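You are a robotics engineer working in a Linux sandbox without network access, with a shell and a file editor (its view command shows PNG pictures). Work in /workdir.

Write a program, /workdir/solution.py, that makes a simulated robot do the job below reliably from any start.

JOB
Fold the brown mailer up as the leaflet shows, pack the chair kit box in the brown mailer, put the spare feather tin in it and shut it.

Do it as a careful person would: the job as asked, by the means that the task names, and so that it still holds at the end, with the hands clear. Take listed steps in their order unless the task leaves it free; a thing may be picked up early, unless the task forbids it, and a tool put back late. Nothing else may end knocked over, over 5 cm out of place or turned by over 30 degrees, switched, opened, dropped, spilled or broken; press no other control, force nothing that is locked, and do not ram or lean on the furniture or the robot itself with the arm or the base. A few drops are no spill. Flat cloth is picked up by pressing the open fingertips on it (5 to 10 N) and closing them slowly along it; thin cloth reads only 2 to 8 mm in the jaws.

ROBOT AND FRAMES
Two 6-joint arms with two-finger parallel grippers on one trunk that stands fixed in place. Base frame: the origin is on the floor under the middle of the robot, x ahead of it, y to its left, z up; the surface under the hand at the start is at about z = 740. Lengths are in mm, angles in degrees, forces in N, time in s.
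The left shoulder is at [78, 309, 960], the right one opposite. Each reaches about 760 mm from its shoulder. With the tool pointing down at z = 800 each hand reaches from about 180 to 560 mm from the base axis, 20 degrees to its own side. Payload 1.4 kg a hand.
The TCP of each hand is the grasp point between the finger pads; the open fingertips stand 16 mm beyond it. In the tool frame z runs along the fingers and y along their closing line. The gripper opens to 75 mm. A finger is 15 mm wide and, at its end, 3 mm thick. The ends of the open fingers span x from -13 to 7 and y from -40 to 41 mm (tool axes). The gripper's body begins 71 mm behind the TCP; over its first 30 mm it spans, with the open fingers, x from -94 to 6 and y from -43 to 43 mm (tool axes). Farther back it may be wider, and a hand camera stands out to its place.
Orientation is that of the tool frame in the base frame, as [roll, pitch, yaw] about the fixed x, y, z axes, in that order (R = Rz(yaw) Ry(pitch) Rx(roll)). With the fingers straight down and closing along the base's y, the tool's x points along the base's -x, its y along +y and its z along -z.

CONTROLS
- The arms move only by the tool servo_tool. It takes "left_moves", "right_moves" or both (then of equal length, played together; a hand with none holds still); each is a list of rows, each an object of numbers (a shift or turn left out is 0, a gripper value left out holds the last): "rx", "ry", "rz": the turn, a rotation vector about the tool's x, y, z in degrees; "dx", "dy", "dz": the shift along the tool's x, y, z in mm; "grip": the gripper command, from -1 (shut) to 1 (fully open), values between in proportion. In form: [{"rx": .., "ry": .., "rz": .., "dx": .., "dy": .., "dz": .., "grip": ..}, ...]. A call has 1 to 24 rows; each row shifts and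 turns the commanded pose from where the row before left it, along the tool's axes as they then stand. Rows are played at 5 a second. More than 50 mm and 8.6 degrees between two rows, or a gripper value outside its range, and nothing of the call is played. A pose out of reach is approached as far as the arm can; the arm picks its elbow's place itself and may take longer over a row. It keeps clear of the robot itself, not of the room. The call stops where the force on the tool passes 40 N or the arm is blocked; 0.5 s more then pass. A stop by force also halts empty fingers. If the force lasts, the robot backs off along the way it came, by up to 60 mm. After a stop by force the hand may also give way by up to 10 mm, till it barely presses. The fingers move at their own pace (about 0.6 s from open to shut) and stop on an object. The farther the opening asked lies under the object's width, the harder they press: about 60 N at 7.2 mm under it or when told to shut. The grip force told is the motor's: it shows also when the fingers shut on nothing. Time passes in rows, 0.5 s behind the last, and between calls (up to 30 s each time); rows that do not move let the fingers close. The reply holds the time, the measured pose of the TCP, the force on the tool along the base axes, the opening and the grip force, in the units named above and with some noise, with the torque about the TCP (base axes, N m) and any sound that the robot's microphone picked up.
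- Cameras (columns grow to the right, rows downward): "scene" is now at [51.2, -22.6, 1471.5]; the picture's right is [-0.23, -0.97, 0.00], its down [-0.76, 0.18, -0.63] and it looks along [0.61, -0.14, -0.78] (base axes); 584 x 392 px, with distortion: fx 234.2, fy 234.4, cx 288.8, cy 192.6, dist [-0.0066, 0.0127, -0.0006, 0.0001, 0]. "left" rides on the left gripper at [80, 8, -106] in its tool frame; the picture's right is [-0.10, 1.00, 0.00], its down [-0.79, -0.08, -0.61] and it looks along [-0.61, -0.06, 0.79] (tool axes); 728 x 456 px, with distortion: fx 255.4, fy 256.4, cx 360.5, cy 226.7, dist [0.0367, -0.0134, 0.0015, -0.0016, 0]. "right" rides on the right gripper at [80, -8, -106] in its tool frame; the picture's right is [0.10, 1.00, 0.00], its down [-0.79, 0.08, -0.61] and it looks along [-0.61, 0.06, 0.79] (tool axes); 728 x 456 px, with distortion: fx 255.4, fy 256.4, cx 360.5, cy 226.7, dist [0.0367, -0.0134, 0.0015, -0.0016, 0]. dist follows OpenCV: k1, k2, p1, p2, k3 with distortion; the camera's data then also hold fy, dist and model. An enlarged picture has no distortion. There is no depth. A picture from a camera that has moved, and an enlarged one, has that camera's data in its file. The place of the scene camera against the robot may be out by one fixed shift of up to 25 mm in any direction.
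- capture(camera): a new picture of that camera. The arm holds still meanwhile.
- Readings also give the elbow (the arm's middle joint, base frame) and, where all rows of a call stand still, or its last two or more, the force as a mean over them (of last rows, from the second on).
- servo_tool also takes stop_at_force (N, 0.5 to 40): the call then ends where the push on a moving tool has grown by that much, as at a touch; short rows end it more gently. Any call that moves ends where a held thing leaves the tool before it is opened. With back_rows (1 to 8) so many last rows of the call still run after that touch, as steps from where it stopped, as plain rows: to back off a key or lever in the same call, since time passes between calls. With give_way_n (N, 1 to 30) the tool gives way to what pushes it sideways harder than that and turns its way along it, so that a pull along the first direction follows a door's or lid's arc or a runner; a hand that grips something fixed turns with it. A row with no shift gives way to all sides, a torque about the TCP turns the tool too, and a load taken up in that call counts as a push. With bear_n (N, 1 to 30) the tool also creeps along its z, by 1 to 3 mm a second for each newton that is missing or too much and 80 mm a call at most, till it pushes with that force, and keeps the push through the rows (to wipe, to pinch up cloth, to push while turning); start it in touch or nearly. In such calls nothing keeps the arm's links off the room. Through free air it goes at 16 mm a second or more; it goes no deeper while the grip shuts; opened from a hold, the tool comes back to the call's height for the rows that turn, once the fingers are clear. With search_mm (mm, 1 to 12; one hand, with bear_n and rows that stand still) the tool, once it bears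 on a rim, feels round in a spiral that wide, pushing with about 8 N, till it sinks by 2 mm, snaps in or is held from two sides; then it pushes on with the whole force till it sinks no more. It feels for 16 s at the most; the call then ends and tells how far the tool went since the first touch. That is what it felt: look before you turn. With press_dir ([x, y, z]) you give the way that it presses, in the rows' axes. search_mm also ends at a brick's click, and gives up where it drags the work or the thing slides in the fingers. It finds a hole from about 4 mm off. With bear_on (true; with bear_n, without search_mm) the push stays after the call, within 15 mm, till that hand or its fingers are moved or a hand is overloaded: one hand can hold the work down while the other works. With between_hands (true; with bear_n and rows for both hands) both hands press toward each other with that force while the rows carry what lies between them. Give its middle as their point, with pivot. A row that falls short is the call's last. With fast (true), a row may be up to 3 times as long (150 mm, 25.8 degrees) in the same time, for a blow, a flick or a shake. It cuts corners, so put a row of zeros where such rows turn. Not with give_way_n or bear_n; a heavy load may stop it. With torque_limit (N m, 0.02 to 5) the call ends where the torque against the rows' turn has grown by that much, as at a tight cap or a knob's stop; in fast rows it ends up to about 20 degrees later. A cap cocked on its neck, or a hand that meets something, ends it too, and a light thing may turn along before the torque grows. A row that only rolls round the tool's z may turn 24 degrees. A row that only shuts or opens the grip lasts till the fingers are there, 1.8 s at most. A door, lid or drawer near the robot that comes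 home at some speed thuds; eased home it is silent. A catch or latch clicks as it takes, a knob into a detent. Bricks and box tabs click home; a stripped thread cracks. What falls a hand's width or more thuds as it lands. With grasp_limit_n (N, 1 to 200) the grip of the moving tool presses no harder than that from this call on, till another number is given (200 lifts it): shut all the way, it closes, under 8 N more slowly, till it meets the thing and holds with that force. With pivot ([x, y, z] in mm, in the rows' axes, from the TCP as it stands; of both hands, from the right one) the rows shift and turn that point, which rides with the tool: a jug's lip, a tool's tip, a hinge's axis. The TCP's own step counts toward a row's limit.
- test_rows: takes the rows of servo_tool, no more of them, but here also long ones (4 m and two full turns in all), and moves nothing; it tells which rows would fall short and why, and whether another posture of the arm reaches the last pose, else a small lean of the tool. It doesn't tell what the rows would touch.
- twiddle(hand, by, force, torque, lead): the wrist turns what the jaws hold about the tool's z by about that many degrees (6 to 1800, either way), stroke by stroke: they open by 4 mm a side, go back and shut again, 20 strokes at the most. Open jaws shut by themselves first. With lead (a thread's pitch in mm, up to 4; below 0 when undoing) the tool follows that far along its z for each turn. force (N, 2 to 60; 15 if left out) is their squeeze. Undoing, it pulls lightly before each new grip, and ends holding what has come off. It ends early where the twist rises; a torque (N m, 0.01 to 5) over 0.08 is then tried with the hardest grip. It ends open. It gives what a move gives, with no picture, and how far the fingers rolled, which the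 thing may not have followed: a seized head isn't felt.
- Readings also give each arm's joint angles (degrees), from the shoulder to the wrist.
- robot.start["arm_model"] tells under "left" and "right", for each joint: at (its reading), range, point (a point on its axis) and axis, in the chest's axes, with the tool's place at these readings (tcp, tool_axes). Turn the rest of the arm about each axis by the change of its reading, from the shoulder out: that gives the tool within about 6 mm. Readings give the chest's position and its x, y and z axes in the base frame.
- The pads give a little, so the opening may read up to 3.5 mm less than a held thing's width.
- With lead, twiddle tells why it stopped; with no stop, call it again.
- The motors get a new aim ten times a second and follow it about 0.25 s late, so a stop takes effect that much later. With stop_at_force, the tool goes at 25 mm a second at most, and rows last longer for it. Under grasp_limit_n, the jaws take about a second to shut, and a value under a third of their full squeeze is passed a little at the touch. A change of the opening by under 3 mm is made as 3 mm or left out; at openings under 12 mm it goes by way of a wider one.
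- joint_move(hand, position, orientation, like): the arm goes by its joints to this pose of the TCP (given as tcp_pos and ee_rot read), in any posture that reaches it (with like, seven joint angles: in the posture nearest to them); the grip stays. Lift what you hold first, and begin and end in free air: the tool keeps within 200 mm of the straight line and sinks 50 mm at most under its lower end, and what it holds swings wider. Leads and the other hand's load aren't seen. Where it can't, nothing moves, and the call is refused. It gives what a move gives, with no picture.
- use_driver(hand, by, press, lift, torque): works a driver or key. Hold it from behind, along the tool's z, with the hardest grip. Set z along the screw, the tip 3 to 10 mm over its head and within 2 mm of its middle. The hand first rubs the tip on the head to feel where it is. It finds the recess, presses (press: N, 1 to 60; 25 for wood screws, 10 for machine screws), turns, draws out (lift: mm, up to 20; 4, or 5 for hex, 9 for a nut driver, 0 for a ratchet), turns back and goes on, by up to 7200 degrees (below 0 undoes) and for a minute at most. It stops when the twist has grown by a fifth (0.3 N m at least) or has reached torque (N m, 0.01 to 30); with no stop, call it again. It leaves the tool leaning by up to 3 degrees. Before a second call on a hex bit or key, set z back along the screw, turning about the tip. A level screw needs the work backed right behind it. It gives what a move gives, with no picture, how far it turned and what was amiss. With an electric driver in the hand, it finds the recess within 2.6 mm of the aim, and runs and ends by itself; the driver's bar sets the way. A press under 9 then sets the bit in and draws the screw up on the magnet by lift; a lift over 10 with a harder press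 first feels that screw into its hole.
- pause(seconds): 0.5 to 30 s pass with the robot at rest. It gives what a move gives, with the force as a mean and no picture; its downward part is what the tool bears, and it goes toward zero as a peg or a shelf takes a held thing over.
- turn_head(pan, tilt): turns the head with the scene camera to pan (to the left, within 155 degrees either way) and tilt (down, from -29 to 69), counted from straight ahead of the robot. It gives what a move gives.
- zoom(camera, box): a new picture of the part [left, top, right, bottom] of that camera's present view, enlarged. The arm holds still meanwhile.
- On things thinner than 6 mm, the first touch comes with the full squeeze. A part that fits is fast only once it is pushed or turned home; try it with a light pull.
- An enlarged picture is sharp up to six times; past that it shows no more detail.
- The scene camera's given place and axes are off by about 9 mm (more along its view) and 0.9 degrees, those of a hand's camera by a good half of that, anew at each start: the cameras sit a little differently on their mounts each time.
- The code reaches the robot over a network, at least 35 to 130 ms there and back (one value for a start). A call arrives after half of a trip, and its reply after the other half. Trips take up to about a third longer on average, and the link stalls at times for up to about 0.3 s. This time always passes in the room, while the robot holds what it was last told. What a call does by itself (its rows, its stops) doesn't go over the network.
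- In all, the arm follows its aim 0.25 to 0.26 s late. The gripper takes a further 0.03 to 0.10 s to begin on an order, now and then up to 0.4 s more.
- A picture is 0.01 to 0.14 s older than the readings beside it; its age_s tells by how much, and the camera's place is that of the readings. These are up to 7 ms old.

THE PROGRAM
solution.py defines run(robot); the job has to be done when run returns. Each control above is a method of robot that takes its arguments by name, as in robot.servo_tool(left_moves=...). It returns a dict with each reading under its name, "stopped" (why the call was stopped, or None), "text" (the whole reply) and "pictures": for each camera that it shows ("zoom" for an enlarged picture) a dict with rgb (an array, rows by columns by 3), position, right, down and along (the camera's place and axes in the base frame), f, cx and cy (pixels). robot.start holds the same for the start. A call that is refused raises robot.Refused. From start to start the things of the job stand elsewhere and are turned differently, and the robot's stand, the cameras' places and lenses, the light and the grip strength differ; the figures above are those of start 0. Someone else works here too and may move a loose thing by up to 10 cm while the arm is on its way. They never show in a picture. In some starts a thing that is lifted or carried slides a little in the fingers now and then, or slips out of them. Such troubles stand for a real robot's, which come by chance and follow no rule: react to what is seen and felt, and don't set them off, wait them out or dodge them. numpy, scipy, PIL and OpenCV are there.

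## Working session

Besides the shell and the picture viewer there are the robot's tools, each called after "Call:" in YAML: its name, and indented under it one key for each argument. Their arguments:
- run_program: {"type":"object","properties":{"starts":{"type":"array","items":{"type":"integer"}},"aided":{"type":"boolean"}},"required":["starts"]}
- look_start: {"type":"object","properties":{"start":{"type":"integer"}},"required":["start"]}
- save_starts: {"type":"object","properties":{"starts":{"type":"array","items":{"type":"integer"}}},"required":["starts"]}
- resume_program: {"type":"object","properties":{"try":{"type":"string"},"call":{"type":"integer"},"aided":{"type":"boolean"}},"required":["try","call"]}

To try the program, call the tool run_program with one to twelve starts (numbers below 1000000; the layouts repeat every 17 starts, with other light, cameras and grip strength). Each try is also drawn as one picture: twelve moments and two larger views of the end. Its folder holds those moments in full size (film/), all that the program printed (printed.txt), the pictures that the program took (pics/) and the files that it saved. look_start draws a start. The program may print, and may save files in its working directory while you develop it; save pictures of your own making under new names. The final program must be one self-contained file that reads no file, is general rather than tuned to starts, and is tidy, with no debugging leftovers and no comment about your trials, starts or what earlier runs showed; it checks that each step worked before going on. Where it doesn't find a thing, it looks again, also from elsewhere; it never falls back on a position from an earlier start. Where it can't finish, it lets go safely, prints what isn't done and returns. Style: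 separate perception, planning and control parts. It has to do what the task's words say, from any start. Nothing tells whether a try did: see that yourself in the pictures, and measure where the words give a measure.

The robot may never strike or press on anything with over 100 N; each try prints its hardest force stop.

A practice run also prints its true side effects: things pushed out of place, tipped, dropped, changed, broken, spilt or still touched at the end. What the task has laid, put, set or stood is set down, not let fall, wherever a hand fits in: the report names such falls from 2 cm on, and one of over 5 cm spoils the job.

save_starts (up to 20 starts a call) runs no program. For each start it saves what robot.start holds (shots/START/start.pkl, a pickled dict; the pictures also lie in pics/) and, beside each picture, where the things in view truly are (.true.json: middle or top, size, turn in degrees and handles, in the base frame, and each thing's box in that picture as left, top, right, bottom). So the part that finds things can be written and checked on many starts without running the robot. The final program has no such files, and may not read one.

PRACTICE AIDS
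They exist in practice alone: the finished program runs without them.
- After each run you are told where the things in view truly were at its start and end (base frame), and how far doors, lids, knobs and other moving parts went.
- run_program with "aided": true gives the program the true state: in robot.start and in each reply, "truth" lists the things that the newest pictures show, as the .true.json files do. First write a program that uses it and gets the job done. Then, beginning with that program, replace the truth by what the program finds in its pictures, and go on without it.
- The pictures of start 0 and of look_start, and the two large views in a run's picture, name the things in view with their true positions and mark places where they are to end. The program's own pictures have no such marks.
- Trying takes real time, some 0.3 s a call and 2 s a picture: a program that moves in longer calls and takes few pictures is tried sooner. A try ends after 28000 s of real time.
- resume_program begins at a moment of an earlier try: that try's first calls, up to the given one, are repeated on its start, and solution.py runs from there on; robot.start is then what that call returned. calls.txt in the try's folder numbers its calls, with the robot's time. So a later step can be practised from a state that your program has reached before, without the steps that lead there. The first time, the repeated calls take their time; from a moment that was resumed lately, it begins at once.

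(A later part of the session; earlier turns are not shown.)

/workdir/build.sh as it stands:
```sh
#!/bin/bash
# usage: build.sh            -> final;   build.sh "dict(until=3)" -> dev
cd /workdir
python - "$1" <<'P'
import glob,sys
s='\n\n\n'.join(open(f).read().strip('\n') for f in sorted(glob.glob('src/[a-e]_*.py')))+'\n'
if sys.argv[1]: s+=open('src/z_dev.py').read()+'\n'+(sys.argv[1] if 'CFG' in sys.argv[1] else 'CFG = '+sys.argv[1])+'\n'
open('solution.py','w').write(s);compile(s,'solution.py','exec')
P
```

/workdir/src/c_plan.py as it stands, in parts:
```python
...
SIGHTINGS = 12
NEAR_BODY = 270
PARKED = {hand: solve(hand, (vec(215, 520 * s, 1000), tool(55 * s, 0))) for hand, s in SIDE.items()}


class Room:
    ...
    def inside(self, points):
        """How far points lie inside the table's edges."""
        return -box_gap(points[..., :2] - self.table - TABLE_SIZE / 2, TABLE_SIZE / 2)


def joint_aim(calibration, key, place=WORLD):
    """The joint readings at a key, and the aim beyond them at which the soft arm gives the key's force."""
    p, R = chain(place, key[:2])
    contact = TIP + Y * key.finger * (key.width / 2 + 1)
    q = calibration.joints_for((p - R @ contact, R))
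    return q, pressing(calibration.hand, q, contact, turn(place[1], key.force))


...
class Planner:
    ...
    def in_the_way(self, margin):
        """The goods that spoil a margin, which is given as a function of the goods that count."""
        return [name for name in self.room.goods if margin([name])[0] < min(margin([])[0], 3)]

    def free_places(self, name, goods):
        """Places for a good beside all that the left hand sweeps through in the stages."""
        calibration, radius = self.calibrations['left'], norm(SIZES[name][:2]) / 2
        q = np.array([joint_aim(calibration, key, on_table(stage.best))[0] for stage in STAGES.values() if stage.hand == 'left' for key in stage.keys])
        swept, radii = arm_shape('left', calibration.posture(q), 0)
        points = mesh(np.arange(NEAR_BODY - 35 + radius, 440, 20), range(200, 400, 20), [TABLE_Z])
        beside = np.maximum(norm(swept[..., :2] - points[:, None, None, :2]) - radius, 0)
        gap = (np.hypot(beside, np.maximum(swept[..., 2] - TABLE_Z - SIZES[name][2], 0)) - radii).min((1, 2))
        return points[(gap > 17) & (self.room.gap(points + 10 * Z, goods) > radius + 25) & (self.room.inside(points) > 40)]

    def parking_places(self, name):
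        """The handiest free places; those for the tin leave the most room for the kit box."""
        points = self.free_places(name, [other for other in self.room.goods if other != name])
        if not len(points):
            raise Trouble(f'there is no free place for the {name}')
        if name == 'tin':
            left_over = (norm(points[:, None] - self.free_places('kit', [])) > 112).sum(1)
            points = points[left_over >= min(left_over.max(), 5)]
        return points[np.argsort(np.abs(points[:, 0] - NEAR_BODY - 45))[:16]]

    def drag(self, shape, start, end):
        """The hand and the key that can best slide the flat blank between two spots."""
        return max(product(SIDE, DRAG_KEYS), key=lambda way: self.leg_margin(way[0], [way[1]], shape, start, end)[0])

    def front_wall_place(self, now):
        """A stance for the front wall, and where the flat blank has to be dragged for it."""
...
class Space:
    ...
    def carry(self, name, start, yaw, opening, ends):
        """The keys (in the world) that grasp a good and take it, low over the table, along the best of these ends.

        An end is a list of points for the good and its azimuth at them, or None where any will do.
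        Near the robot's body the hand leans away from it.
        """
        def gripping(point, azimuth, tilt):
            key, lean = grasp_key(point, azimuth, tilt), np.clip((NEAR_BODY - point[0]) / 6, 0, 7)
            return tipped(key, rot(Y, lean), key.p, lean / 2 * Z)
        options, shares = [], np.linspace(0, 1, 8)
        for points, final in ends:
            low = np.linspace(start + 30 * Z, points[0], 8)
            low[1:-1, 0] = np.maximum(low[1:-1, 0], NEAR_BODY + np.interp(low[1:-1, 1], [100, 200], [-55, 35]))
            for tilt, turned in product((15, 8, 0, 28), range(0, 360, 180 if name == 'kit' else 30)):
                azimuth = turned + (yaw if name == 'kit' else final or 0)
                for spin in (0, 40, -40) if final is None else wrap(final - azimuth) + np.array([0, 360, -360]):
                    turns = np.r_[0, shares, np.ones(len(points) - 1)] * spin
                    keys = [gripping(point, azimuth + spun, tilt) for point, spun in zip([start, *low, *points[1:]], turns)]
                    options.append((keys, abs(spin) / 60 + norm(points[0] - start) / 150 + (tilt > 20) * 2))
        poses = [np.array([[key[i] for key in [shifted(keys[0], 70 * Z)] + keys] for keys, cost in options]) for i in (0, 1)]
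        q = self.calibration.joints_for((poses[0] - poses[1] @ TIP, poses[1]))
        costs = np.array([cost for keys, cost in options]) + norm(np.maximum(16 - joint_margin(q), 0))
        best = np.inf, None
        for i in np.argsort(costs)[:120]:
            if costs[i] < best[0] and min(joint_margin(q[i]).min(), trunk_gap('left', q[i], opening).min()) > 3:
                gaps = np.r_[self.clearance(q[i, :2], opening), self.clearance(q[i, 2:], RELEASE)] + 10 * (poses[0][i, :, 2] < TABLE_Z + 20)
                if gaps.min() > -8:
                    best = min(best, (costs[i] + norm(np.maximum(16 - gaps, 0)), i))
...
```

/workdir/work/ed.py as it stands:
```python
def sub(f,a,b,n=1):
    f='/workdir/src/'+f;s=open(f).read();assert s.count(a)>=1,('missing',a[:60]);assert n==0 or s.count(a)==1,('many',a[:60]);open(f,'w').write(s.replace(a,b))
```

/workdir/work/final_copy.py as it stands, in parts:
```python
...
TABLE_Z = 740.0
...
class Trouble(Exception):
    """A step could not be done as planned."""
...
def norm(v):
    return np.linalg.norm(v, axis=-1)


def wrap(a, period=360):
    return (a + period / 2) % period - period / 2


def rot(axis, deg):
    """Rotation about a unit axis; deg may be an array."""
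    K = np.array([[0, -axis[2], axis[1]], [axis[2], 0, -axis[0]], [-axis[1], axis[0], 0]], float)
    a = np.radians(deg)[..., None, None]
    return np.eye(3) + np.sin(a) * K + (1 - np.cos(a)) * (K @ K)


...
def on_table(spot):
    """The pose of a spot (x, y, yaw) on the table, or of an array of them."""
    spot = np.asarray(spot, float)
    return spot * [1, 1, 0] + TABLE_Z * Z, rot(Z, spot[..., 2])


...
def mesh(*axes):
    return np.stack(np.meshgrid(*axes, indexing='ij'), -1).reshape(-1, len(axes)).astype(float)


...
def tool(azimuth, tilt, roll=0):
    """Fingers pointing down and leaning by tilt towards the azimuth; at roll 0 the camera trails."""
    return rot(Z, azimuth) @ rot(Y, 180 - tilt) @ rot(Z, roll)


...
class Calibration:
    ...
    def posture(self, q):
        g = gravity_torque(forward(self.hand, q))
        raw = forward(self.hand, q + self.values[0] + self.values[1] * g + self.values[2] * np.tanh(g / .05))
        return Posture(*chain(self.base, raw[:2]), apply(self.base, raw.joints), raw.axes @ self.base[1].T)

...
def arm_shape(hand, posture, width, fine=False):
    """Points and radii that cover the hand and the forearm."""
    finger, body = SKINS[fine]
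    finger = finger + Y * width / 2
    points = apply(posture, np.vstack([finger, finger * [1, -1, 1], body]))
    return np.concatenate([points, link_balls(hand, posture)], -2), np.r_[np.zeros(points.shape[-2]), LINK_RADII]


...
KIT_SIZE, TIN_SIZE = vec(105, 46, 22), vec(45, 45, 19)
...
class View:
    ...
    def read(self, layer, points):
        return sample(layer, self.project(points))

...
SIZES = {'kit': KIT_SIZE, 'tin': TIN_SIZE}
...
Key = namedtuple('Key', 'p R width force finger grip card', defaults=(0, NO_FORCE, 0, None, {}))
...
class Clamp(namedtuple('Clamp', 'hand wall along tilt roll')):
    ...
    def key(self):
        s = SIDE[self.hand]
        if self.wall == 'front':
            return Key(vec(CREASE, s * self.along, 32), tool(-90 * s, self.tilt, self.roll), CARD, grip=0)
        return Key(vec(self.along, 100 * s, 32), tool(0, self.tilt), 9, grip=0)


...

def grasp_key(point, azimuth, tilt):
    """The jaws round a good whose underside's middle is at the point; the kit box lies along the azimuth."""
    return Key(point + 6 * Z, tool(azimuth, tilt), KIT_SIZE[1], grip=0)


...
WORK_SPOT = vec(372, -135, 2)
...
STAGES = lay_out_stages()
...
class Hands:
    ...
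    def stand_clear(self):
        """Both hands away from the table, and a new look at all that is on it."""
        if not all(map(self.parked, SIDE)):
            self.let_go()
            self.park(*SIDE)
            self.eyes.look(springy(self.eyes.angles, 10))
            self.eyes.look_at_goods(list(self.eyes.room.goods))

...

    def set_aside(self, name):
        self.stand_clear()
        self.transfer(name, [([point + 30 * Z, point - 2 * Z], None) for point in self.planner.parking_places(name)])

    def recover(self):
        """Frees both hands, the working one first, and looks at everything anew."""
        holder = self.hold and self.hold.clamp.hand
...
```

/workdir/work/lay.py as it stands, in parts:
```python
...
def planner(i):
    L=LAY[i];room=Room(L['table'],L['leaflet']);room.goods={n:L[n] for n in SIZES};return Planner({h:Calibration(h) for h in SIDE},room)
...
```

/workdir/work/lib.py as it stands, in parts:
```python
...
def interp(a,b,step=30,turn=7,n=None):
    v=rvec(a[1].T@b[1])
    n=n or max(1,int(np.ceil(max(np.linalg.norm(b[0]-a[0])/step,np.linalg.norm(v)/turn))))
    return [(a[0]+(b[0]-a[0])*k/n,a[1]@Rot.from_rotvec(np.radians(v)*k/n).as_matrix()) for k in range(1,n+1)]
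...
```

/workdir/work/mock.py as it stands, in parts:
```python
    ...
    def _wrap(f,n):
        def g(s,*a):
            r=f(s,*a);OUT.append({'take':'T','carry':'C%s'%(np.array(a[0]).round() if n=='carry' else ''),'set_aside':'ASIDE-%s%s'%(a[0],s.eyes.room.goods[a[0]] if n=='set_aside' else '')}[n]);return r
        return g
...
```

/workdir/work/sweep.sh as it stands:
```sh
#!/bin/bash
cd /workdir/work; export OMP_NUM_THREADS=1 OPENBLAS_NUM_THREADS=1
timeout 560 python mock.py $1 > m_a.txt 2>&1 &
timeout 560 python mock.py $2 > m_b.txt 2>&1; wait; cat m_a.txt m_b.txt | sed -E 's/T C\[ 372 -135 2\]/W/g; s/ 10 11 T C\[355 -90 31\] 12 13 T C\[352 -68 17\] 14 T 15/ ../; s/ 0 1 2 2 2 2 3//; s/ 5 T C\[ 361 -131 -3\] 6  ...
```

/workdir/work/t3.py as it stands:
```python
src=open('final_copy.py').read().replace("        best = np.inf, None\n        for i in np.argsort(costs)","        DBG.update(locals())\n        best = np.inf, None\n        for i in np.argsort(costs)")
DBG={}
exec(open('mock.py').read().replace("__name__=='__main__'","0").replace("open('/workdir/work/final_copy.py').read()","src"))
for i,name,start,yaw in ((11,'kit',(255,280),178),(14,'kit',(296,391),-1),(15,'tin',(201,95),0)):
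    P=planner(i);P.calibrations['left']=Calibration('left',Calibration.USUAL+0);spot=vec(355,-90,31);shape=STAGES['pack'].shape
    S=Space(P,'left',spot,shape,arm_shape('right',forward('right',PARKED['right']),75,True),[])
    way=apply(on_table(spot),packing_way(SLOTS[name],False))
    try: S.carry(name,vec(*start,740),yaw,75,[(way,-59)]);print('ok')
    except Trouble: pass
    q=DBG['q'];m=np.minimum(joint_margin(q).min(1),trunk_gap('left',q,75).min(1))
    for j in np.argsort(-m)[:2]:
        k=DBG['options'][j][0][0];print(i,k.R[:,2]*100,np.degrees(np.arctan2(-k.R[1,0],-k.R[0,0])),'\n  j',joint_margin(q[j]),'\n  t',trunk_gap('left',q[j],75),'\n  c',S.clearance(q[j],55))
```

```bash
cd /workdir; python - <<'P'
exec(open('work/ed.py').read())
s=open('src/c_plan.py').read()
a=s.index('    def free_places');b=s.index('    def drag(')
s=s[:a]+'''    def parking_places(self, name):
        """Free places for a good beside all that the left hand sweeps through in the stages."""
        calibration, radius = self.calibrations['left'], RADII[name]
        q = np.array([joint_aim(calibration, key, on_table(stage.best))[0] for stage in STAGES.values() if stage.hand == 'left' for key in stage.keys])
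        swept, radii = arm_shape('left', calibration.posture(q), 0)
        points = mesh(np.arange(NEAR_BODY - 35 + radius, 440, 20), range(200, 400, 20), [TABLE_Z])
        beside = np.maximum(norm(swept[..., :2] - points[:, None, None, :2]) - radius, 0)
        gap = (np.hypot(beside, np.maximum(swept[..., 2] - TABLE_Z - SIZES[name][2], 0)) - radii).min((1, 2))
        others = self.room.gap(points + 10 * Z, [other for other in self.room.goods if other != name])
        points = points[(gap > 17) & (others > radius + 25) & (self.room.inside(points) > 40)]
        if not len(points):
            raise Trouble(f'there is no free place for the {name}')
        return points[np.argsort(np.abs(points[:, 0] - NEAR_BODY - 45))[:16]]

'''+s[b:]
s=s.replace("NEAR_BODY = 270\n","NEAR_BODY = 270\nRADII = {'kit': norm(KIT_SIZE[:2]) / 2, 'tin': TIN_SIZE[0] / 2}\n")
open('src/c_plan.py','w').write(s)
sub('d_move.py','''    def set_aside(self, name):
        self.stand_clear()
''','''    def set_aside(self, name):
        """The kit box needs the most room, so it goes first if it has to go at all."""
        self.stand_clear()
        if 'kit' in self.planner.in_the_way(partial(self.planner.margin, STAGES['inner', 1], WORK_SPOT)):
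            name = 'kit'
''')
P
sed -i "s/s.eyes.room.goods\[a\[0\]\] if n=='set_aside'/[v[:2] for v in s.eyes.room.goods.values()] if n=='set_aside'/" work/mock.py
./build.sh; cp solution.py work/final_copy.py; work/sweep.sh "5 6 9 10" "11 13 16" | sed 's/array//g'; cd work;  export OMP_NUM_THREADS=1; sed -i "s/for i,name,start,yaw in .*/for i,name,start,yaw in ((14,'kit',(296,391),-1),):/; s/\[:2\]:/[:3]:/" t3.py; python t3.py
```

```text
5 T C[ 342 -140 0] 4 W 567 W T 8 ASIDE-tin[([352., 320]), ([224., 109])] ASIDE-tin[([352., 320]), ([258., 200])] T C[ 347 -141 16] 9 W .. | todo 0 t=721 n=240 cpu 23 
6 ASIDE-tin[([372., 320]), ([475., -39])] TROUBLE there is no free place for the tin ['fold_back_wall', 'prepare', 'g', 'set_aside', 'parking_places'] | todo 13 t=178 n=71 cpu 6 
9 ASIDE-tin[([372., 320]), ([301., 21])] ASIDE-tin[([372., 320]), ([298., 280])] T C[ 342 -140 0] 4 W 567 W T 8 T C[ 372 -136 7] 9 .. | todo 0 t=698 n=231 cpu 18 
10 ASIDE-tin[([488., 100]), ([338., 280])] T C[ 342 -140 0] T 4 W 567 ASIDE-kit[([432., 360]), ([338., 280])] W 8 T C[ 367 -136 4] 9 .. | todo 0 t=718 n=235 cpu 19 
11 ASIDE-tin[([332., 320]), ([349., -26])] ASIDE-tin[([332., 320]), ([258., 200])] T C[ 317 -202 -7] T 4 W 5 T C[ 347 -136 -5] 6 T C[ 339 -136 5] 7 T C[ 358 -141 9] T 8 T C[ 316 -346 9] 9 W .. | todo 0 t=755 n=249 cpu 24 
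13 T C[ 342 -140 0] T 4 W 567 W T 8 T C[ 369 -136 14] 9 ASIDE-kit[([352., 320]), ([321., 175])] ASIDE-tin[([352., 320]), ([258., 200])] W .. | todo 0 t=771 n=248 cpu 22 
16 ASIDE-tin[([352., 320]), ([375., 30])] ASIDE-tin[([352., 320]), ([258., 200])] T C[ 342 -168 -7] T 4 W 567 W T 8 T C[ 361 -141 14] 9 W .. | todo 0 t=729 n=240 cpu 21 
14 [ 26.  -0. -97.] -1.0 
  j [30. 24. 26. 25. 24. 25. 28. 26. 30. 37. 47. 24. 35.] 
  t [ 54.  -1.  17.  25.  29.  35.  43.  30.  29.  20.  46. 150. 135.] 
  c [58.  3. 21. 29. 33. 37. 37. 34. 20. 26. 28. -0.  1.]
14 [   0.   -0. -100.] -1.0 
  j [ 45.  40.  41.  40.  39.  41.  44.  42.  46.  47.  35. -13. -13.] 
  t [ 91.  39.  58.  66.  69.  74.  80.  66.  39.  28.  50. 134. 136.] 
  c [76.  6. 36. 37. 37. 38. 39. 16.  2.  3. 18.  9.  1.]
14 [ 14.  -0. -99.] -1.0 
  j [ 37.  31.  33.  32.  31.  32.  35.  34.  38.  45.  45. -13.  12.] 
  t [ 72.  16.  36.  44.  48.  53.  60.  47.  33.  24.  48. 151. 143.] 
  c [75.  5. 35. 36. 37. 37. 38. 26. 10. 20. 19.  6.  2.]
```

```bash
cd /workdir; python - <<'P'
exec(open('work/ed.py').read())
s=open('src/c_plan.py').read()
a=s.index('        def gripping(');b=s.index("        poses = [np.array([[key[i]")
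s=s[:a]+'''        options, turns = [], range(0, 360, 180 if name == 'kit' else 30)
        for points, final in ends:
            low = np.linspace(start + 30 * Z, points[0], 8)
            low[1:-1, 0] = np.maximum(low[1:-1, 0], NEAR_BODY + np.interp(low[1:-1, 1], [100, 200], [-55, 35]))
            way, shares = [start, *low, *points[1:]], np.r_[0, np.linspace(0, 1, 8), np.ones(len(points) - 1)]
            for tilt, turned, lean in product((15, 0, 28), turns, (0, 7) if start[0] < NEAR_BODY + 50 else (0,)):
                azimuth = turned + (yaw if name == 'kit' else final or 0)
                for spin in (0, 40, -40) if final is None else wrap(final - azimuth) + np.array([0, 360, -360]):
                    keys = [grasp_key(point, azimuth + spin * t, tilt, lean * (1 - t)) for point, t in zip(way, shares)]
                    options.append((keys, abs(spin) / 60 + norm(points[0] - start) / 150 + (tilt > 20) * 2 + lean / 2))
'''+s[b:]
s=s.replace("Near the robot's body the hand leans away from it.","Near the robot's body the hand may lean away from it.").replace("radius, 440, 20)","radius, 500, 20)")
open('src/c_plan.py','w').write(s)
sub('c_keys.py','''def grasp_key(point, azimuth, tilt):''','''def grasp_key(point, azimuth, tilt, lean=0):''')
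sub('c_keys.py','''Key(point + 6 * Z, tool(azimuth, tilt), KIT_SIZE[1], grip=0)''','''Key(point + (6 + lean / 2) * Z, rot(Y, lean) @ tool(azimuth, tilt), KIT_SIZE[1], grip=0)''')
P
./build.sh; cp solution.py work/final_copy.py; work/sweep.sh "0 1 2 3 4 5 6 7 8" "9 10 11 12 13 14 15 16" | sed -E 's/array//g; s/ASIDE-...\[[^A-Z]*\)\]/A/g'
```

```text
0 A T C[ 342 -140 0] 4 W 567 W T 8 9 .. | todo 0 t=672 n=223 cpu 18 
1 T C[ 430 -226 -50] T C[ 342 -140 0] T 4 A W 567 W T 8 T C[ 369 -136 7] 9 W .. | todo 0 t=707 n=229 cpu 22 
2 T 4 W 567 W T 8 T C[ 336 -170 16] 9 A W .. | todo 0 t=716 n=232 cpu 21 
3 T C[ 342 -140 0] 4 W 567 T C[ 367 -136 4] T 8 T C[ 330 -197 16] 9 W .. | todo 0 t=681 n=219 cpu 19 
4 A T C[ 342 -140 0] 4 W 567 W T 8 T C[ 350 -136 16] 9 W .. | todo 0 t=682 n=223 cpu 18 
5 T C[ 342 -140 0] 4 W 567 W T 8 A A T C[ 347 -141 16] 9 W .. | todo 0 t=721 n=240 cpu 22 
6 A A T C[ 339 -146 -5] T 4 W 567 W T 8 T C[ 367 -136 4] 9 .. | todo 0 t=718 n=237 cpu 20 
7 T C[ 342 -140 0] 4 W 567 W T 8 T C[ 367 -136 4] 9 .. | todo 0 t=656 n=214 cpu 16 
8 A T C[ 342 -140 0] T 4 W 567 W T 8 T C[ 367 -136 4] 9 .. | todo 0 t=706 n=229 cpu 20 
9 A A T C[ 342 -140 0] 4 W 567 W T 8 T C[ 372 -136 7] 9 .. | todo 0 t=699 n=231 cpu 21 
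10 A T C[ 342 -140 0] T 4 W 567 A W 8 T C[ 367 -136 4] 9 .. | todo 0 t=718 n=235 cpu 20 
11 A A T C[ 317 -202 -7] T 4 W 5 T C[ 347 -136 -5] 6 T C[ 339 -136 5] 7 T C[ 358 -141 9] T 8 T C[ 316 -346 9] 9 W .. | todo 0 t=755 n=249 cpu 24 
12 A T C[ 323 -197 -7] T 4 W 5 T C[ 347 -136 -5] 6 T C[ 339 -136 5] 7 T C[ 352 -136 7] T 8 T C[ 325 -334 11] 9 W .. | todo 0 t=738 n=236 cpu 21 
13 T C[ 342 -140 0] T 4 W 567 W T 8 T C[ 369 -136 14] 9 A A W .. | todo 0 t=771 n=248 cpu 23 
14 T C[ 342 -140 0] 4 W 567 W T 8 T C[ 344 -170 18] 9 W .. | todo 0 t=677 n=219 cpu 17 
15 T C[ 317 -197 -5] T 4 T C[ 367 -136 2] 5 T C[ 347 -136 -5] 6 T C[ 339 -136 5] 7 T C[ 366 -151 14] T 8 T C[ 339 -324 13] 9 A T C[ 377 -136 7] .. | todo 0 t=773 n=251 cpu 25 
16 A A T C[ 342 -168 -7] T 4 W 567 W T 8 T C[ 361 -141 14] 9 W .. | todo 0 t=733 n=241 cpu 21 
```

```bash
cd /workdir; ./build.sh "dict(fails=3)"
```

```text
(no output)
```

Call:
run_program:
  starts: [17,18,20,28]
  aided: true

```text
start 17: the program ran to its end; ended at 643 s after 289 calls; force stops 1, the hardest at 40 N; side effects: none; picture: runs/103_start17/film.png
truly, at the start (base frame, mm): brown mailer middle [408.0, -193.0, 741.0], turned -100.0 degrees; chair kit box middle [512.0, 184.0, 751.0], turned -18.0 degrees; brown mailer inside top [412.0, -193.0, 743.0], turned -100.0 degrees; spare feather tin middle [347.0, 88.0, 749.0], turned -21.0 degrees; brown mailer front wall middle [326.0, -178.0, 741.0], turned to 0.0 degrees (shut 90.0, open 0.0); brown mailer right front ear middle [306.0, -299.0, 741.0], turned to -0.0 degrees (shut 90.0, open 0.0); brown mailer right outer wall middle [384.0, -327.0, 741.0], turned to -0.0 degrees (shut 90.0, open 0.0); brown mailer right wall top middle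 [378.0, -362.0, 741.0], turned to -0.0 degrees (shut 90.0, open 0.0); brown mailer left front ear middle [349.0, -58.0, 741.0], turned to -0.0 degrees (shut 90.0, open 0.0); brown mailer back wall middle [491.0, -208.0, 741.0], turned to -0.0 degrees (shut 90.0, open 0.0); brown mailer right back ear middle [468.0, -328.0, 741.0], turned to 0.0 degrees (shut 90.0, open 0.0); brown mailer right inner wall middle [372.0, -396.0, 741.0], turned to -0.0 degrees (shut 90.0, open 0.0); brown mailer left outer wall middle [433.0, -59.0, 741.0], turned to -0.0 degrees (shut 90.0, open 0.0); brown mailer left wall top middle [439.0, -24.0, 741.0], turned to -0.0 degrees (shut 90.0, open 0.0); brown mailer left back ear middle [511.0, -87.0, 741.0], turned to 0.0 degrees (shut 90.0, open 0.0); brown mailer lid middle [572.0, -222.0, 741.0], turned to -0.0 degrees (shut 90.0, open 0.0)
truly, at the end (base frame, mm): brown mailer middle [343.0, -100.0, 741.0], turned -61.0 degrees; chair kit box middle [512.0, 184.0, 751.0], turned -18.0 degrees; brown mailer inside top [347.0, -98.0, 743.0], turned -61.0 degrees; spare feather tin middle [351.0, 256.0, 749.0], turned -21.0 degrees; brown mailer right wall top middle [392.0, -188.0, 807.0], turned to 81.1 degrees (shut 90.0, open 0.0); brown mailer right outer wall middle [393.0, -190.0, 774.0], turned to 89.6 degrees (shut 90.0, open 0.0); brown mailer right inner wall middle [390.0, -184.0, 776.0], turned to 98.2 degrees (shut 90.0, open 0.0)
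truly, parts that move: brown mailer front wall turns from 90 (shut) to 0 (open) degrees: 0 at the start, 0 to 126.1 on the way, 89.4 at the end; brown mailer right front ear turns from 90 (shut) to 0 (open) degrees: -0 at the start, -0 to 152.3 on the way, 89.5 at the end; brown mailer right outer wall turns from 90 (shut) to 0 (open) degrees: -0 at the start, -0.4 to 90.4 on the way, 89.6 at the end; brown mailer right wall top turns from 90 (shut) to 0 (open) degrees: -0 at the start, -0.1 to 99 on the way, 81.1 at the end; brown mailer left front ear turns from 90 (shut) to 0 (open) degrees: -0 at the start, -0.1 to 146.2 on the way, 89.4 at the end; brown mailer back wall turns from 90 (shut) to 0 (open) degrees: -0 at the start, -0.4 to 160.1 on the way, 89.1 at the end; brown mailer right back ear turns from 90 (shut) to 0 (open) degrees: 0 at the start, -68.3 to 152.9 on the way, 89.4 at the end; brown mailer right inner wall turns from 90 (shut) to 0 (open) degrees: -0 at the start, -0.1 to 109.8 on the way, 98.2 at the end
0 1 2 Trouble in the step "fold the front wall up": the right hand was stopped: stopped in row 2 (right hand): the force on the tool passed its limit at 40 N (the readings are from after the stop); the commanded pose is now the measured one
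2 2 2 2 2 3 4 5 6 7 7 8 9 10 11 Trouble in the step "pack the kit": no way was found to carry the kit
11 Trouble in the step "pack the kit": no way was found to carry the kit
11 GAVE UP trouble no way was found to carry the kit

start 18: the program ran to its end; ended at 512 s after 225 calls; force stops 3, the hardest at 40 N; side effects: mailer front is still touched; picture: runs/103_start18/film.png
truly, at the start (base frame, mm): brown mailer middle [457.0, -191.0, 741.0], turned -156.0 degrees; chair kit box middle [481.0, 236.0, 751.0], turned 123.0 degrees; brown mailer inside top [458.0, -195.0, 743.0], turned -156.0 degrees; spare feather tin middle [430.0, 114.0, 749.0], turned -138.0 degrees; brown mailer right front ear middle [311.0, -166.0, 741.0], turned to -0.0 degrees (shut 90.0, open 0.0); brown mailer right outer wall middle [332.0, -247.0, 741.0], turned to -0.0 degrees (shut 90.0, open 0.0); brown mailer right wall top middle [300.0, -261.0, 741.0], turned to -0.0 degrees (shut 90.0, open 0.0); brown mailer right inner wall middle [268.0, -276.0, 741.0], turned to -0.0 degrees (shut 90.0, open 0.0); brown mailer front wall middle [422.0, -115.0, 741.0], turned to 0.0 degrees (shut 90.0, open 0.0); brown mailer right back ear middle [378.0, -317.0, 741.0], turned to 0.0 degrees (shut 90.0, open 0.0); brown mailer left front ear middle [535.0, -66.0, 741.0], turned to -0.0 degrees (shut 90.0, open 0.0); brown mailer back wall middle [491.0, -268.0, 741.0], turned to -0.0 degrees (shut 90.0, open 0.0); mailer leaflet middle [669.0, 198.0, 873.0], turned -94.0 degrees; brown mailer right lid wing middle [419.0, -390.0, 741.0], turned to 0.0 degrees (shut 90.0, open 0.0); brown mailer left outer wall middle [581.0, -135.0, 741.0], turned to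 -0.0 degrees (shut 90.0, open 0.0); brown mailer lid middle [525.0, -343.0, 741.0], turned to -0.0 degrees (shut 90.0, open 0.0)
truly, at the end (base frame, mm): brown mailer middle [358.0, -139.0, 741.0], turned -90.0 degrees; chair kit box middle [481.0, 236.0, 751.0], turned 123.0 degrees; brown mailer inside top [362.0, -139.0, 743.0], turned -90.0 degrees; spare feather tin middle [353.0, 256.0, 749.0], turned -136.0 degrees; brown mailer right lid wing middle [404.0, -255.0, 856.0], turned to 0.2 degrees (shut 90.0, open 0.0); brown mailer left front ear middle [306.0, -17.0, 773.0], turned to 0.0 degrees (shut 90.0, open 0.0); brown mailer front wall middle [306.0, -140.0, 774.0], turned to 89.7 degrees (shut 90.0, open 0.0); brown mailer right back ear middle [385.0, -240.0, 772.0], turned to 88.8 degrees (shut 90.0, open 0.0); brown mailer left outer wall middle [357.0, -3.0, 742.0], turned to 0.1 degrees (shut 90.0, open 0.0); brown mailer back wall middle [408.0, -139.0, 774.0], turned to 92.5 degrees (shut 90.0, open 0.0); brown mailer left back ear middle [419.0, -20.0, 773.0], turned to -31.3 degrees (shut 90.0, open 0.0); brown mailer left wall top middle [357.0, 32.0, 742.0], turned to 0.7 degrees (shut 90.0, open 0.0); brown mailer left lid wing middle [404.0, -23.0, 856.0], turned to 0.5 degrees (shut 90.0, open 0.0); brown mailer right outer wall middle [358.0, -275.0, 742.0], turned to 0.2 degrees (shut 90.0, open 0.0); brown mailer lid middle [404.0, -139.0, 856.0], turned to -0.0 degrees (shut 90.0, open 0.0); brown mailer right front ear middle [329.0, -240.0, 773.0], turned to 87.6 degrees (shut 90.0, open 0.0)
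truly, parts that move: brown mailer right front ear turns from 90 (shut) to 0 (open) degrees: -0 at the start, -0 to 151 on the way, 87.6 at the end; brown mailer right outer wall turns from 90 (shut) to 0 (open) degrees: -0 at the start, -0 to 0.8 on the way, 0.2 at the end; brown mailer right wall top turns from 90 (shut) to 0 (open) degrees: -0 at the start, -0.1 to -0 on the way, 0 at the end; brown mailer right inner wall turns from 90 (shut) to 0 (open) degrees: -0 at the start, -0.1 to -0 on the way, -0 at the end; brown mailer front wall turns from 90 (shut) to 0 (open) degrees: 0 at the start, 0 to 116.3 on the way, 89.7 at the end; brown mailer right back ear turns from 90 (shut) to 0 (open) degrees: 0 at the start, -70.2 to 152.8 on the way, 88.8 at the end; brown mailer left front ear turns from 90 (shut) to 0 (open) degrees: -0 at the start, -0 to -0 on the way, 0 at the end; brown mailer back wall turns from 90 (shut) to 0 (open) degrees: -0 at the start, -0.3 to 160.4 on the way, 92.5 at the end
0 1 2 Trouble in the step "fold the front wall up": the right hand was stopped: stopped in row 5 (right hand): the force on the tool passed its limit at 40 N (the readings are from after the stop); the commanded pose is now the measured one
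2 2 Trouble in the step "fold the front wall up": the right hand was stopped: stopped in row 24 (right hand): the force on the tool passed its limit at 40 N (the readings are from after the stop); the commanded pose is now the measured one
2 2 2 Trouble in the step "fold the front wall up": the right hand was stopped: stopped in row 5 (right hand): the force on the tool passed its limit at 40 N (the readings are from after the stop); the commanded pose is now the measured one
3 4 5 6 GAVE UP trouble the right hand fell short

start 20: the program ran to its end; ended at 143 s after 90 calls; force stops 0; side effects: none; picture: runs/103_start20/film.png
truly, at the start (base frame, mm): brown mailer middle [274.0, -166.0, 741.0], turned -85.0 degrees; chair kit box middle [263.0, 306.0, 751.0], turned 100.0 degrees; brown mailer inside top [278.0, -165.0, 743.0], turned -85.0 degrees; spare feather tin middle [278.0, 143.0, 749.0], turned -159.0 degrees; brown mailer back wall middle [358.0, -158.0, 741.0], turned to -0.0 degrees (shut 90.0, open 0.0); brown mailer left back ear middle [345.0, -36.0, 741.0], turned to 0.0 degrees (shut 90.0, open 0.0); brown mailer left outer wall middle [262.0, -30.0, 741.0], turned to -0.0 degrees (shut 90.0, open 0.0); brown mailer front wall middle [190.0, -173.0, 741.0], turned to 0.0 degrees (shut 90.0, open 0.0); brown mailer lid middle [440.0, -151.0, 741.0], turned to -0.0 degrees (shut 90.0, open 0.0); brown mailer left wall top middle [259.0, 6.0, 741.0], turned to -0.0 degrees (shut 90.0, open 0.0); brown mailer left lid wing middle [429.0, -36.0, 741.0], turned to 0.0 degrees (shut 90.0, open 0.0); brown mailer left front ear middle [181.0, -51.0, 741.0], turned to -0.0 degrees (shut 90.0, open 0.0); mailer leaflet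 middle [566.0, 278.0, 873.0], turned -93.0 degrees; brown mailer right back ear middle [367.0, -280.0, 741.0], turned to 0.0 degrees (shut 90.0, open 0.0); brown mailer left inner wall middle [255.0, 40.0, 741.0], turned to -0.0 degrees (shut 90.0, open 0.0); brown mailer right outer wall middle [286.0, -301.0, 741.0], turned to -0.0 degrees (shut 90.0, open 0.0)
truly, at the end (base frame, mm): brown mailer middle [274.0, -166.0, 741.0], turned -85.0 degrees; brown mailer inside top [278.0, -165.0, 743.0], turned -85.0 degrees; brown mailer front wall middle [190.0, -173.0, 741.0], turned to 0.0 degrees (shut 90.0, open 0.0); brown mailer left front ear middle [181.0, -51.0, 741.0], turned to -0.0 degrees (shut 90.0, open 0.0); brown mailer left outer wall middle [262.0, -30.0, 741.0], turned to -0.0 degrees (shut 90.0, open 0.0); brown mailer left wall top middle [259.0, 6.0, 741.0], turned to -0.0 degrees (shut 90.0, open 0.0); brown mailer back wall middle [358.0, -158.0, 741.0], turned to -0.0 degrees (shut 90.0, open 0.0); brown mailer left back ear middle [345.0, -36.0, 741.0], turned to 0.0 degrees (shut 90.0, open 0.0); brown mailer left inner wall middle [255.0, 40.0, 741.0], turned to -0.0 degrees (shut 90.0, open 0.0); brown mailer right front ear middle [203.0, -295.0, 741.0], turned to -0.0 degrees (shut 90.0, open 0.0); brown mailer right outer wall middle [286.0, -301.0, 741.0], turned to -0.0 degrees (shut 90.0, open 0.0); brown mailer right back ear middle [367.0, -280.0, 741.0], turned to 0.0 degrees (shut 90.0, open 0.0); brown mailer right wall top middle [289.0, -337.0, 741.0], turned to -0.0 degrees (shut 90.0, open 0.0); brown mailer lid middle [440.0, -151.0, 741.0], turned to -0.0 degrees (shut 90.0, open 0.0); brown mailer left lid wing middle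 [429.0, -36.0, 741.0], turned to 0.0 degrees (shut 90.0, open 0.0); brown mailer right inner wall middle [292.0, -372.0, 741.0], turned to -0.0 degrees (shut 90.0, open 0.0)
truly, parts that move: brown mailer back wall turns from 90 (shut) to 0 (open) degrees: -0 at the start, -0 to -0 on the way, -0 at the end; brown mailer left back ear turns from 90 (shut) to 0 (open) degrees: 0 at the start, 0 to 0 on the way, 0 at the end; brown mailer left outer wall turns from 90 (shut) to 0 (open) degrees: -0 at the start, -0 to -0 on the way, -0 at the end; brown mailer front wall turns from 90 (shut) to 0 (open) degrees: 0 at the start, 0 to 0 on the way, 0 at the end; brown mailer lid turns from 90 (shut) to 0 (open) degrees: -0 at the start, -0 to -0 on the way, -0 at the end; brown mailer left wall top turns from 90 (shut) to 0 (open) degrees: -0 at the start, -0 to -0 on the way, -0 at the end; brown mailer left lid wing turns from 90 (shut) to 0 (open) degrees: 0 at the start, 0 to 0 on the way, 0 at the end; brown mailer left front ear turns from 90 (shut) to 0 (open) degrees: -0 at the start, -0 to -0 on the way, -0 at the end
0 1 2 Trouble in the step "fold the front wall up": the mailer does not look as expected
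3 Trouble in the step "fold the back wall up": the left hand fell short
3 Trouble in the step "fold the back wall up": the left hand fell short
3 GAVE UP trouble the left hand fell short

start 28: the program ran to its end; ended at 111 s after 86 calls; force stops 0; side effects: none; picture: runs/103_start28/film.png
truly, at the start (base frame, mm): brown mailer middle [262.0, -311.0, 741.0], turned -87.0 degrees; chair kit box middle [356.0, 214.0, 751.0], turned 178.0 degrees; brown mailer inside top [266.0, -310.0, 743.0], turned -87.0 degrees; spare feather tin middle [349.0, -27.0, 749.0], turned 124.0 degrees; brown mailer right outer wall middle [269.0, -446.0, 741.0], turned to -0.0 degrees (shut 90.0, open 0.0); brown mailer right back ear middle [350.0, -429.0, 741.0], turned to 0.0 degrees (shut 90.0, open 0.0); brown mailer right wall top middle [270.0, -482.0, 741.0], turned to -0.0 degrees (shut 90.0, open 0.0); brown mailer left inner wall middle [252.0, -104.0, 741.0], turned to -0.0 degrees (shut 90.0, open 0.0); brown mailer right inner wall middle [272.0, -517.0, 741.0], turned to -0.0 degrees (shut 90.0, open 0.0); brown mailer right front ear middle [185.0, -437.0, 741.0], turned to -0.0 degrees (shut 90.0, open 0.0); brown mailer left wall top middle [254.0, -139.0, 741.0], turned to -0.0 degrees (shut 90.0, open 0.0); brown mailer back wall middle [346.0, -307.0, 741.0], turned to -0.0 degrees (shut 90.0, open 0.0); brown mailer right lid wing middle [434.0, -418.0, 741.0], turned to 0.0 degrees (shut 90.0, open 0.0); brown mailer left outer wall middle [256.0, -175.0, 741.0], turned to -0.0 degrees (shut 90.0, open 0.0); brown mailer front wall middle [178.0, -315.0, 741.0], turned to 0.0 degrees (shut 90.0, open 0.0); brown mailer lid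 middle [428.0, -303.0, 741.0], turned to -0.0 degrees (shut 90.0, open 0.0)
truly, at the end (base frame, mm): brown mailer middle [262.0, -311.0, 741.0], turned -87.0 degrees; chair kit box middle [356.0, 214.0, 751.0], turned 178.0 degrees; brown mailer inside top [266.0, -310.0, 743.0], turned -87.0 degrees; spare feather tin middle [349.0, -27.0, 749.0], turned 124.0 degrees; brown mailer right inner wall middle [272.0, -517.0, 741.0], turned to -0.0 degrees (shut 90.0, open 0.0); brown mailer right wall top middle [270.0, -482.0, 741.0], turned to -0.0 degrees (shut 90.0, open 0.0); brown mailer right front ear middle [185.0, -437.0, 741.0], turned to -0.0 degrees (shut 90.0, open 0.0); brown mailer right outer wall middle [269.0, -446.0, 741.0], turned to -0.0 degrees (shut 90.0, open 0.0); brown mailer right back ear middle [350.0, -429.0, 741.0], turned to 0.0 degrees (shut 90.0, open 0.0); brown mailer front wall middle [178.0, -315.0, 741.0], turned to 0.0 degrees (shut 90.0, open 0.0); brown mailer right lid wing middle [434.0, -418.0, 741.0], turned to 0.0 degrees (shut 90.0, open 0.0); brown mailer back wall middle [346.0, -307.0, 741.0], turned to -0.0 degrees (shut 90.0, open 0.0); brown mailer lid middle [428.0, -303.0, 741.0], turned to -0.0 degrees (shut 90.0, open 0.0); brown mailer left front ear middle [174.0, -192.0, 741.0], turned to -0.0 degrees (shut 90.0, open 0.0); brown mailer left outer wall middle [256.0, -175.0, 741.0], turned to -0.0 degrees (shut 90.0, open 0.0); brown mailer left back ear middle [339.0, -184.0, 741.0], turned to 0.0 degrees (shut 90.0, open 0.0)
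truly, parts that move: brown mailer right outer wall turns from 90 (shut) to 0 (open) degrees: -0 at the start, -0 to -0 on the way, -0 at the end; brown mailer right back ear turns from 90 (shut) to 0 (open) degrees: 0 at the start, 0 to 0 on the way, 0 at the end; brown mailer right wall top turns from 90 (shut) to 0 (open) degrees: -0 at the start, -0 to -0 on the way, -0 at the end; brown mailer left inner wall turns from 90 (shut) to 0 (open) degrees: -0 at the start, -0 to -0 on the way, -0 at the end; brown mailer right inner wall turns from 90 (shut) to 0 (open) degrees: -0 at the start, -0 to -0 on the way, -0 at the end; brown mailer right front ear turns from 90 (shut) to 0 (open) degrees: -0 at the start, -0 to -0 on the way, -0 at the end; brown mailer left wall top turns from 90 (shut) to 0 (open) degrees: -0 at the start, -0 to -0 on the way, -0 at the end; brown mailer back wall turns from 90 (shut) to 0 (open) degrees: -0 at the start, -0 to -0 on the way, -0 at the end
0 1 2 Trouble in the step "fold the front wall up": the mailer does not look as expected
3 Trouble in the step "fold the back wall up": no way was found to move the mailer
3 Trouble in the step "fold the back wall up": no way was found to move the mailer
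3 GAVE UP trouble no way was found to move the mailer
```

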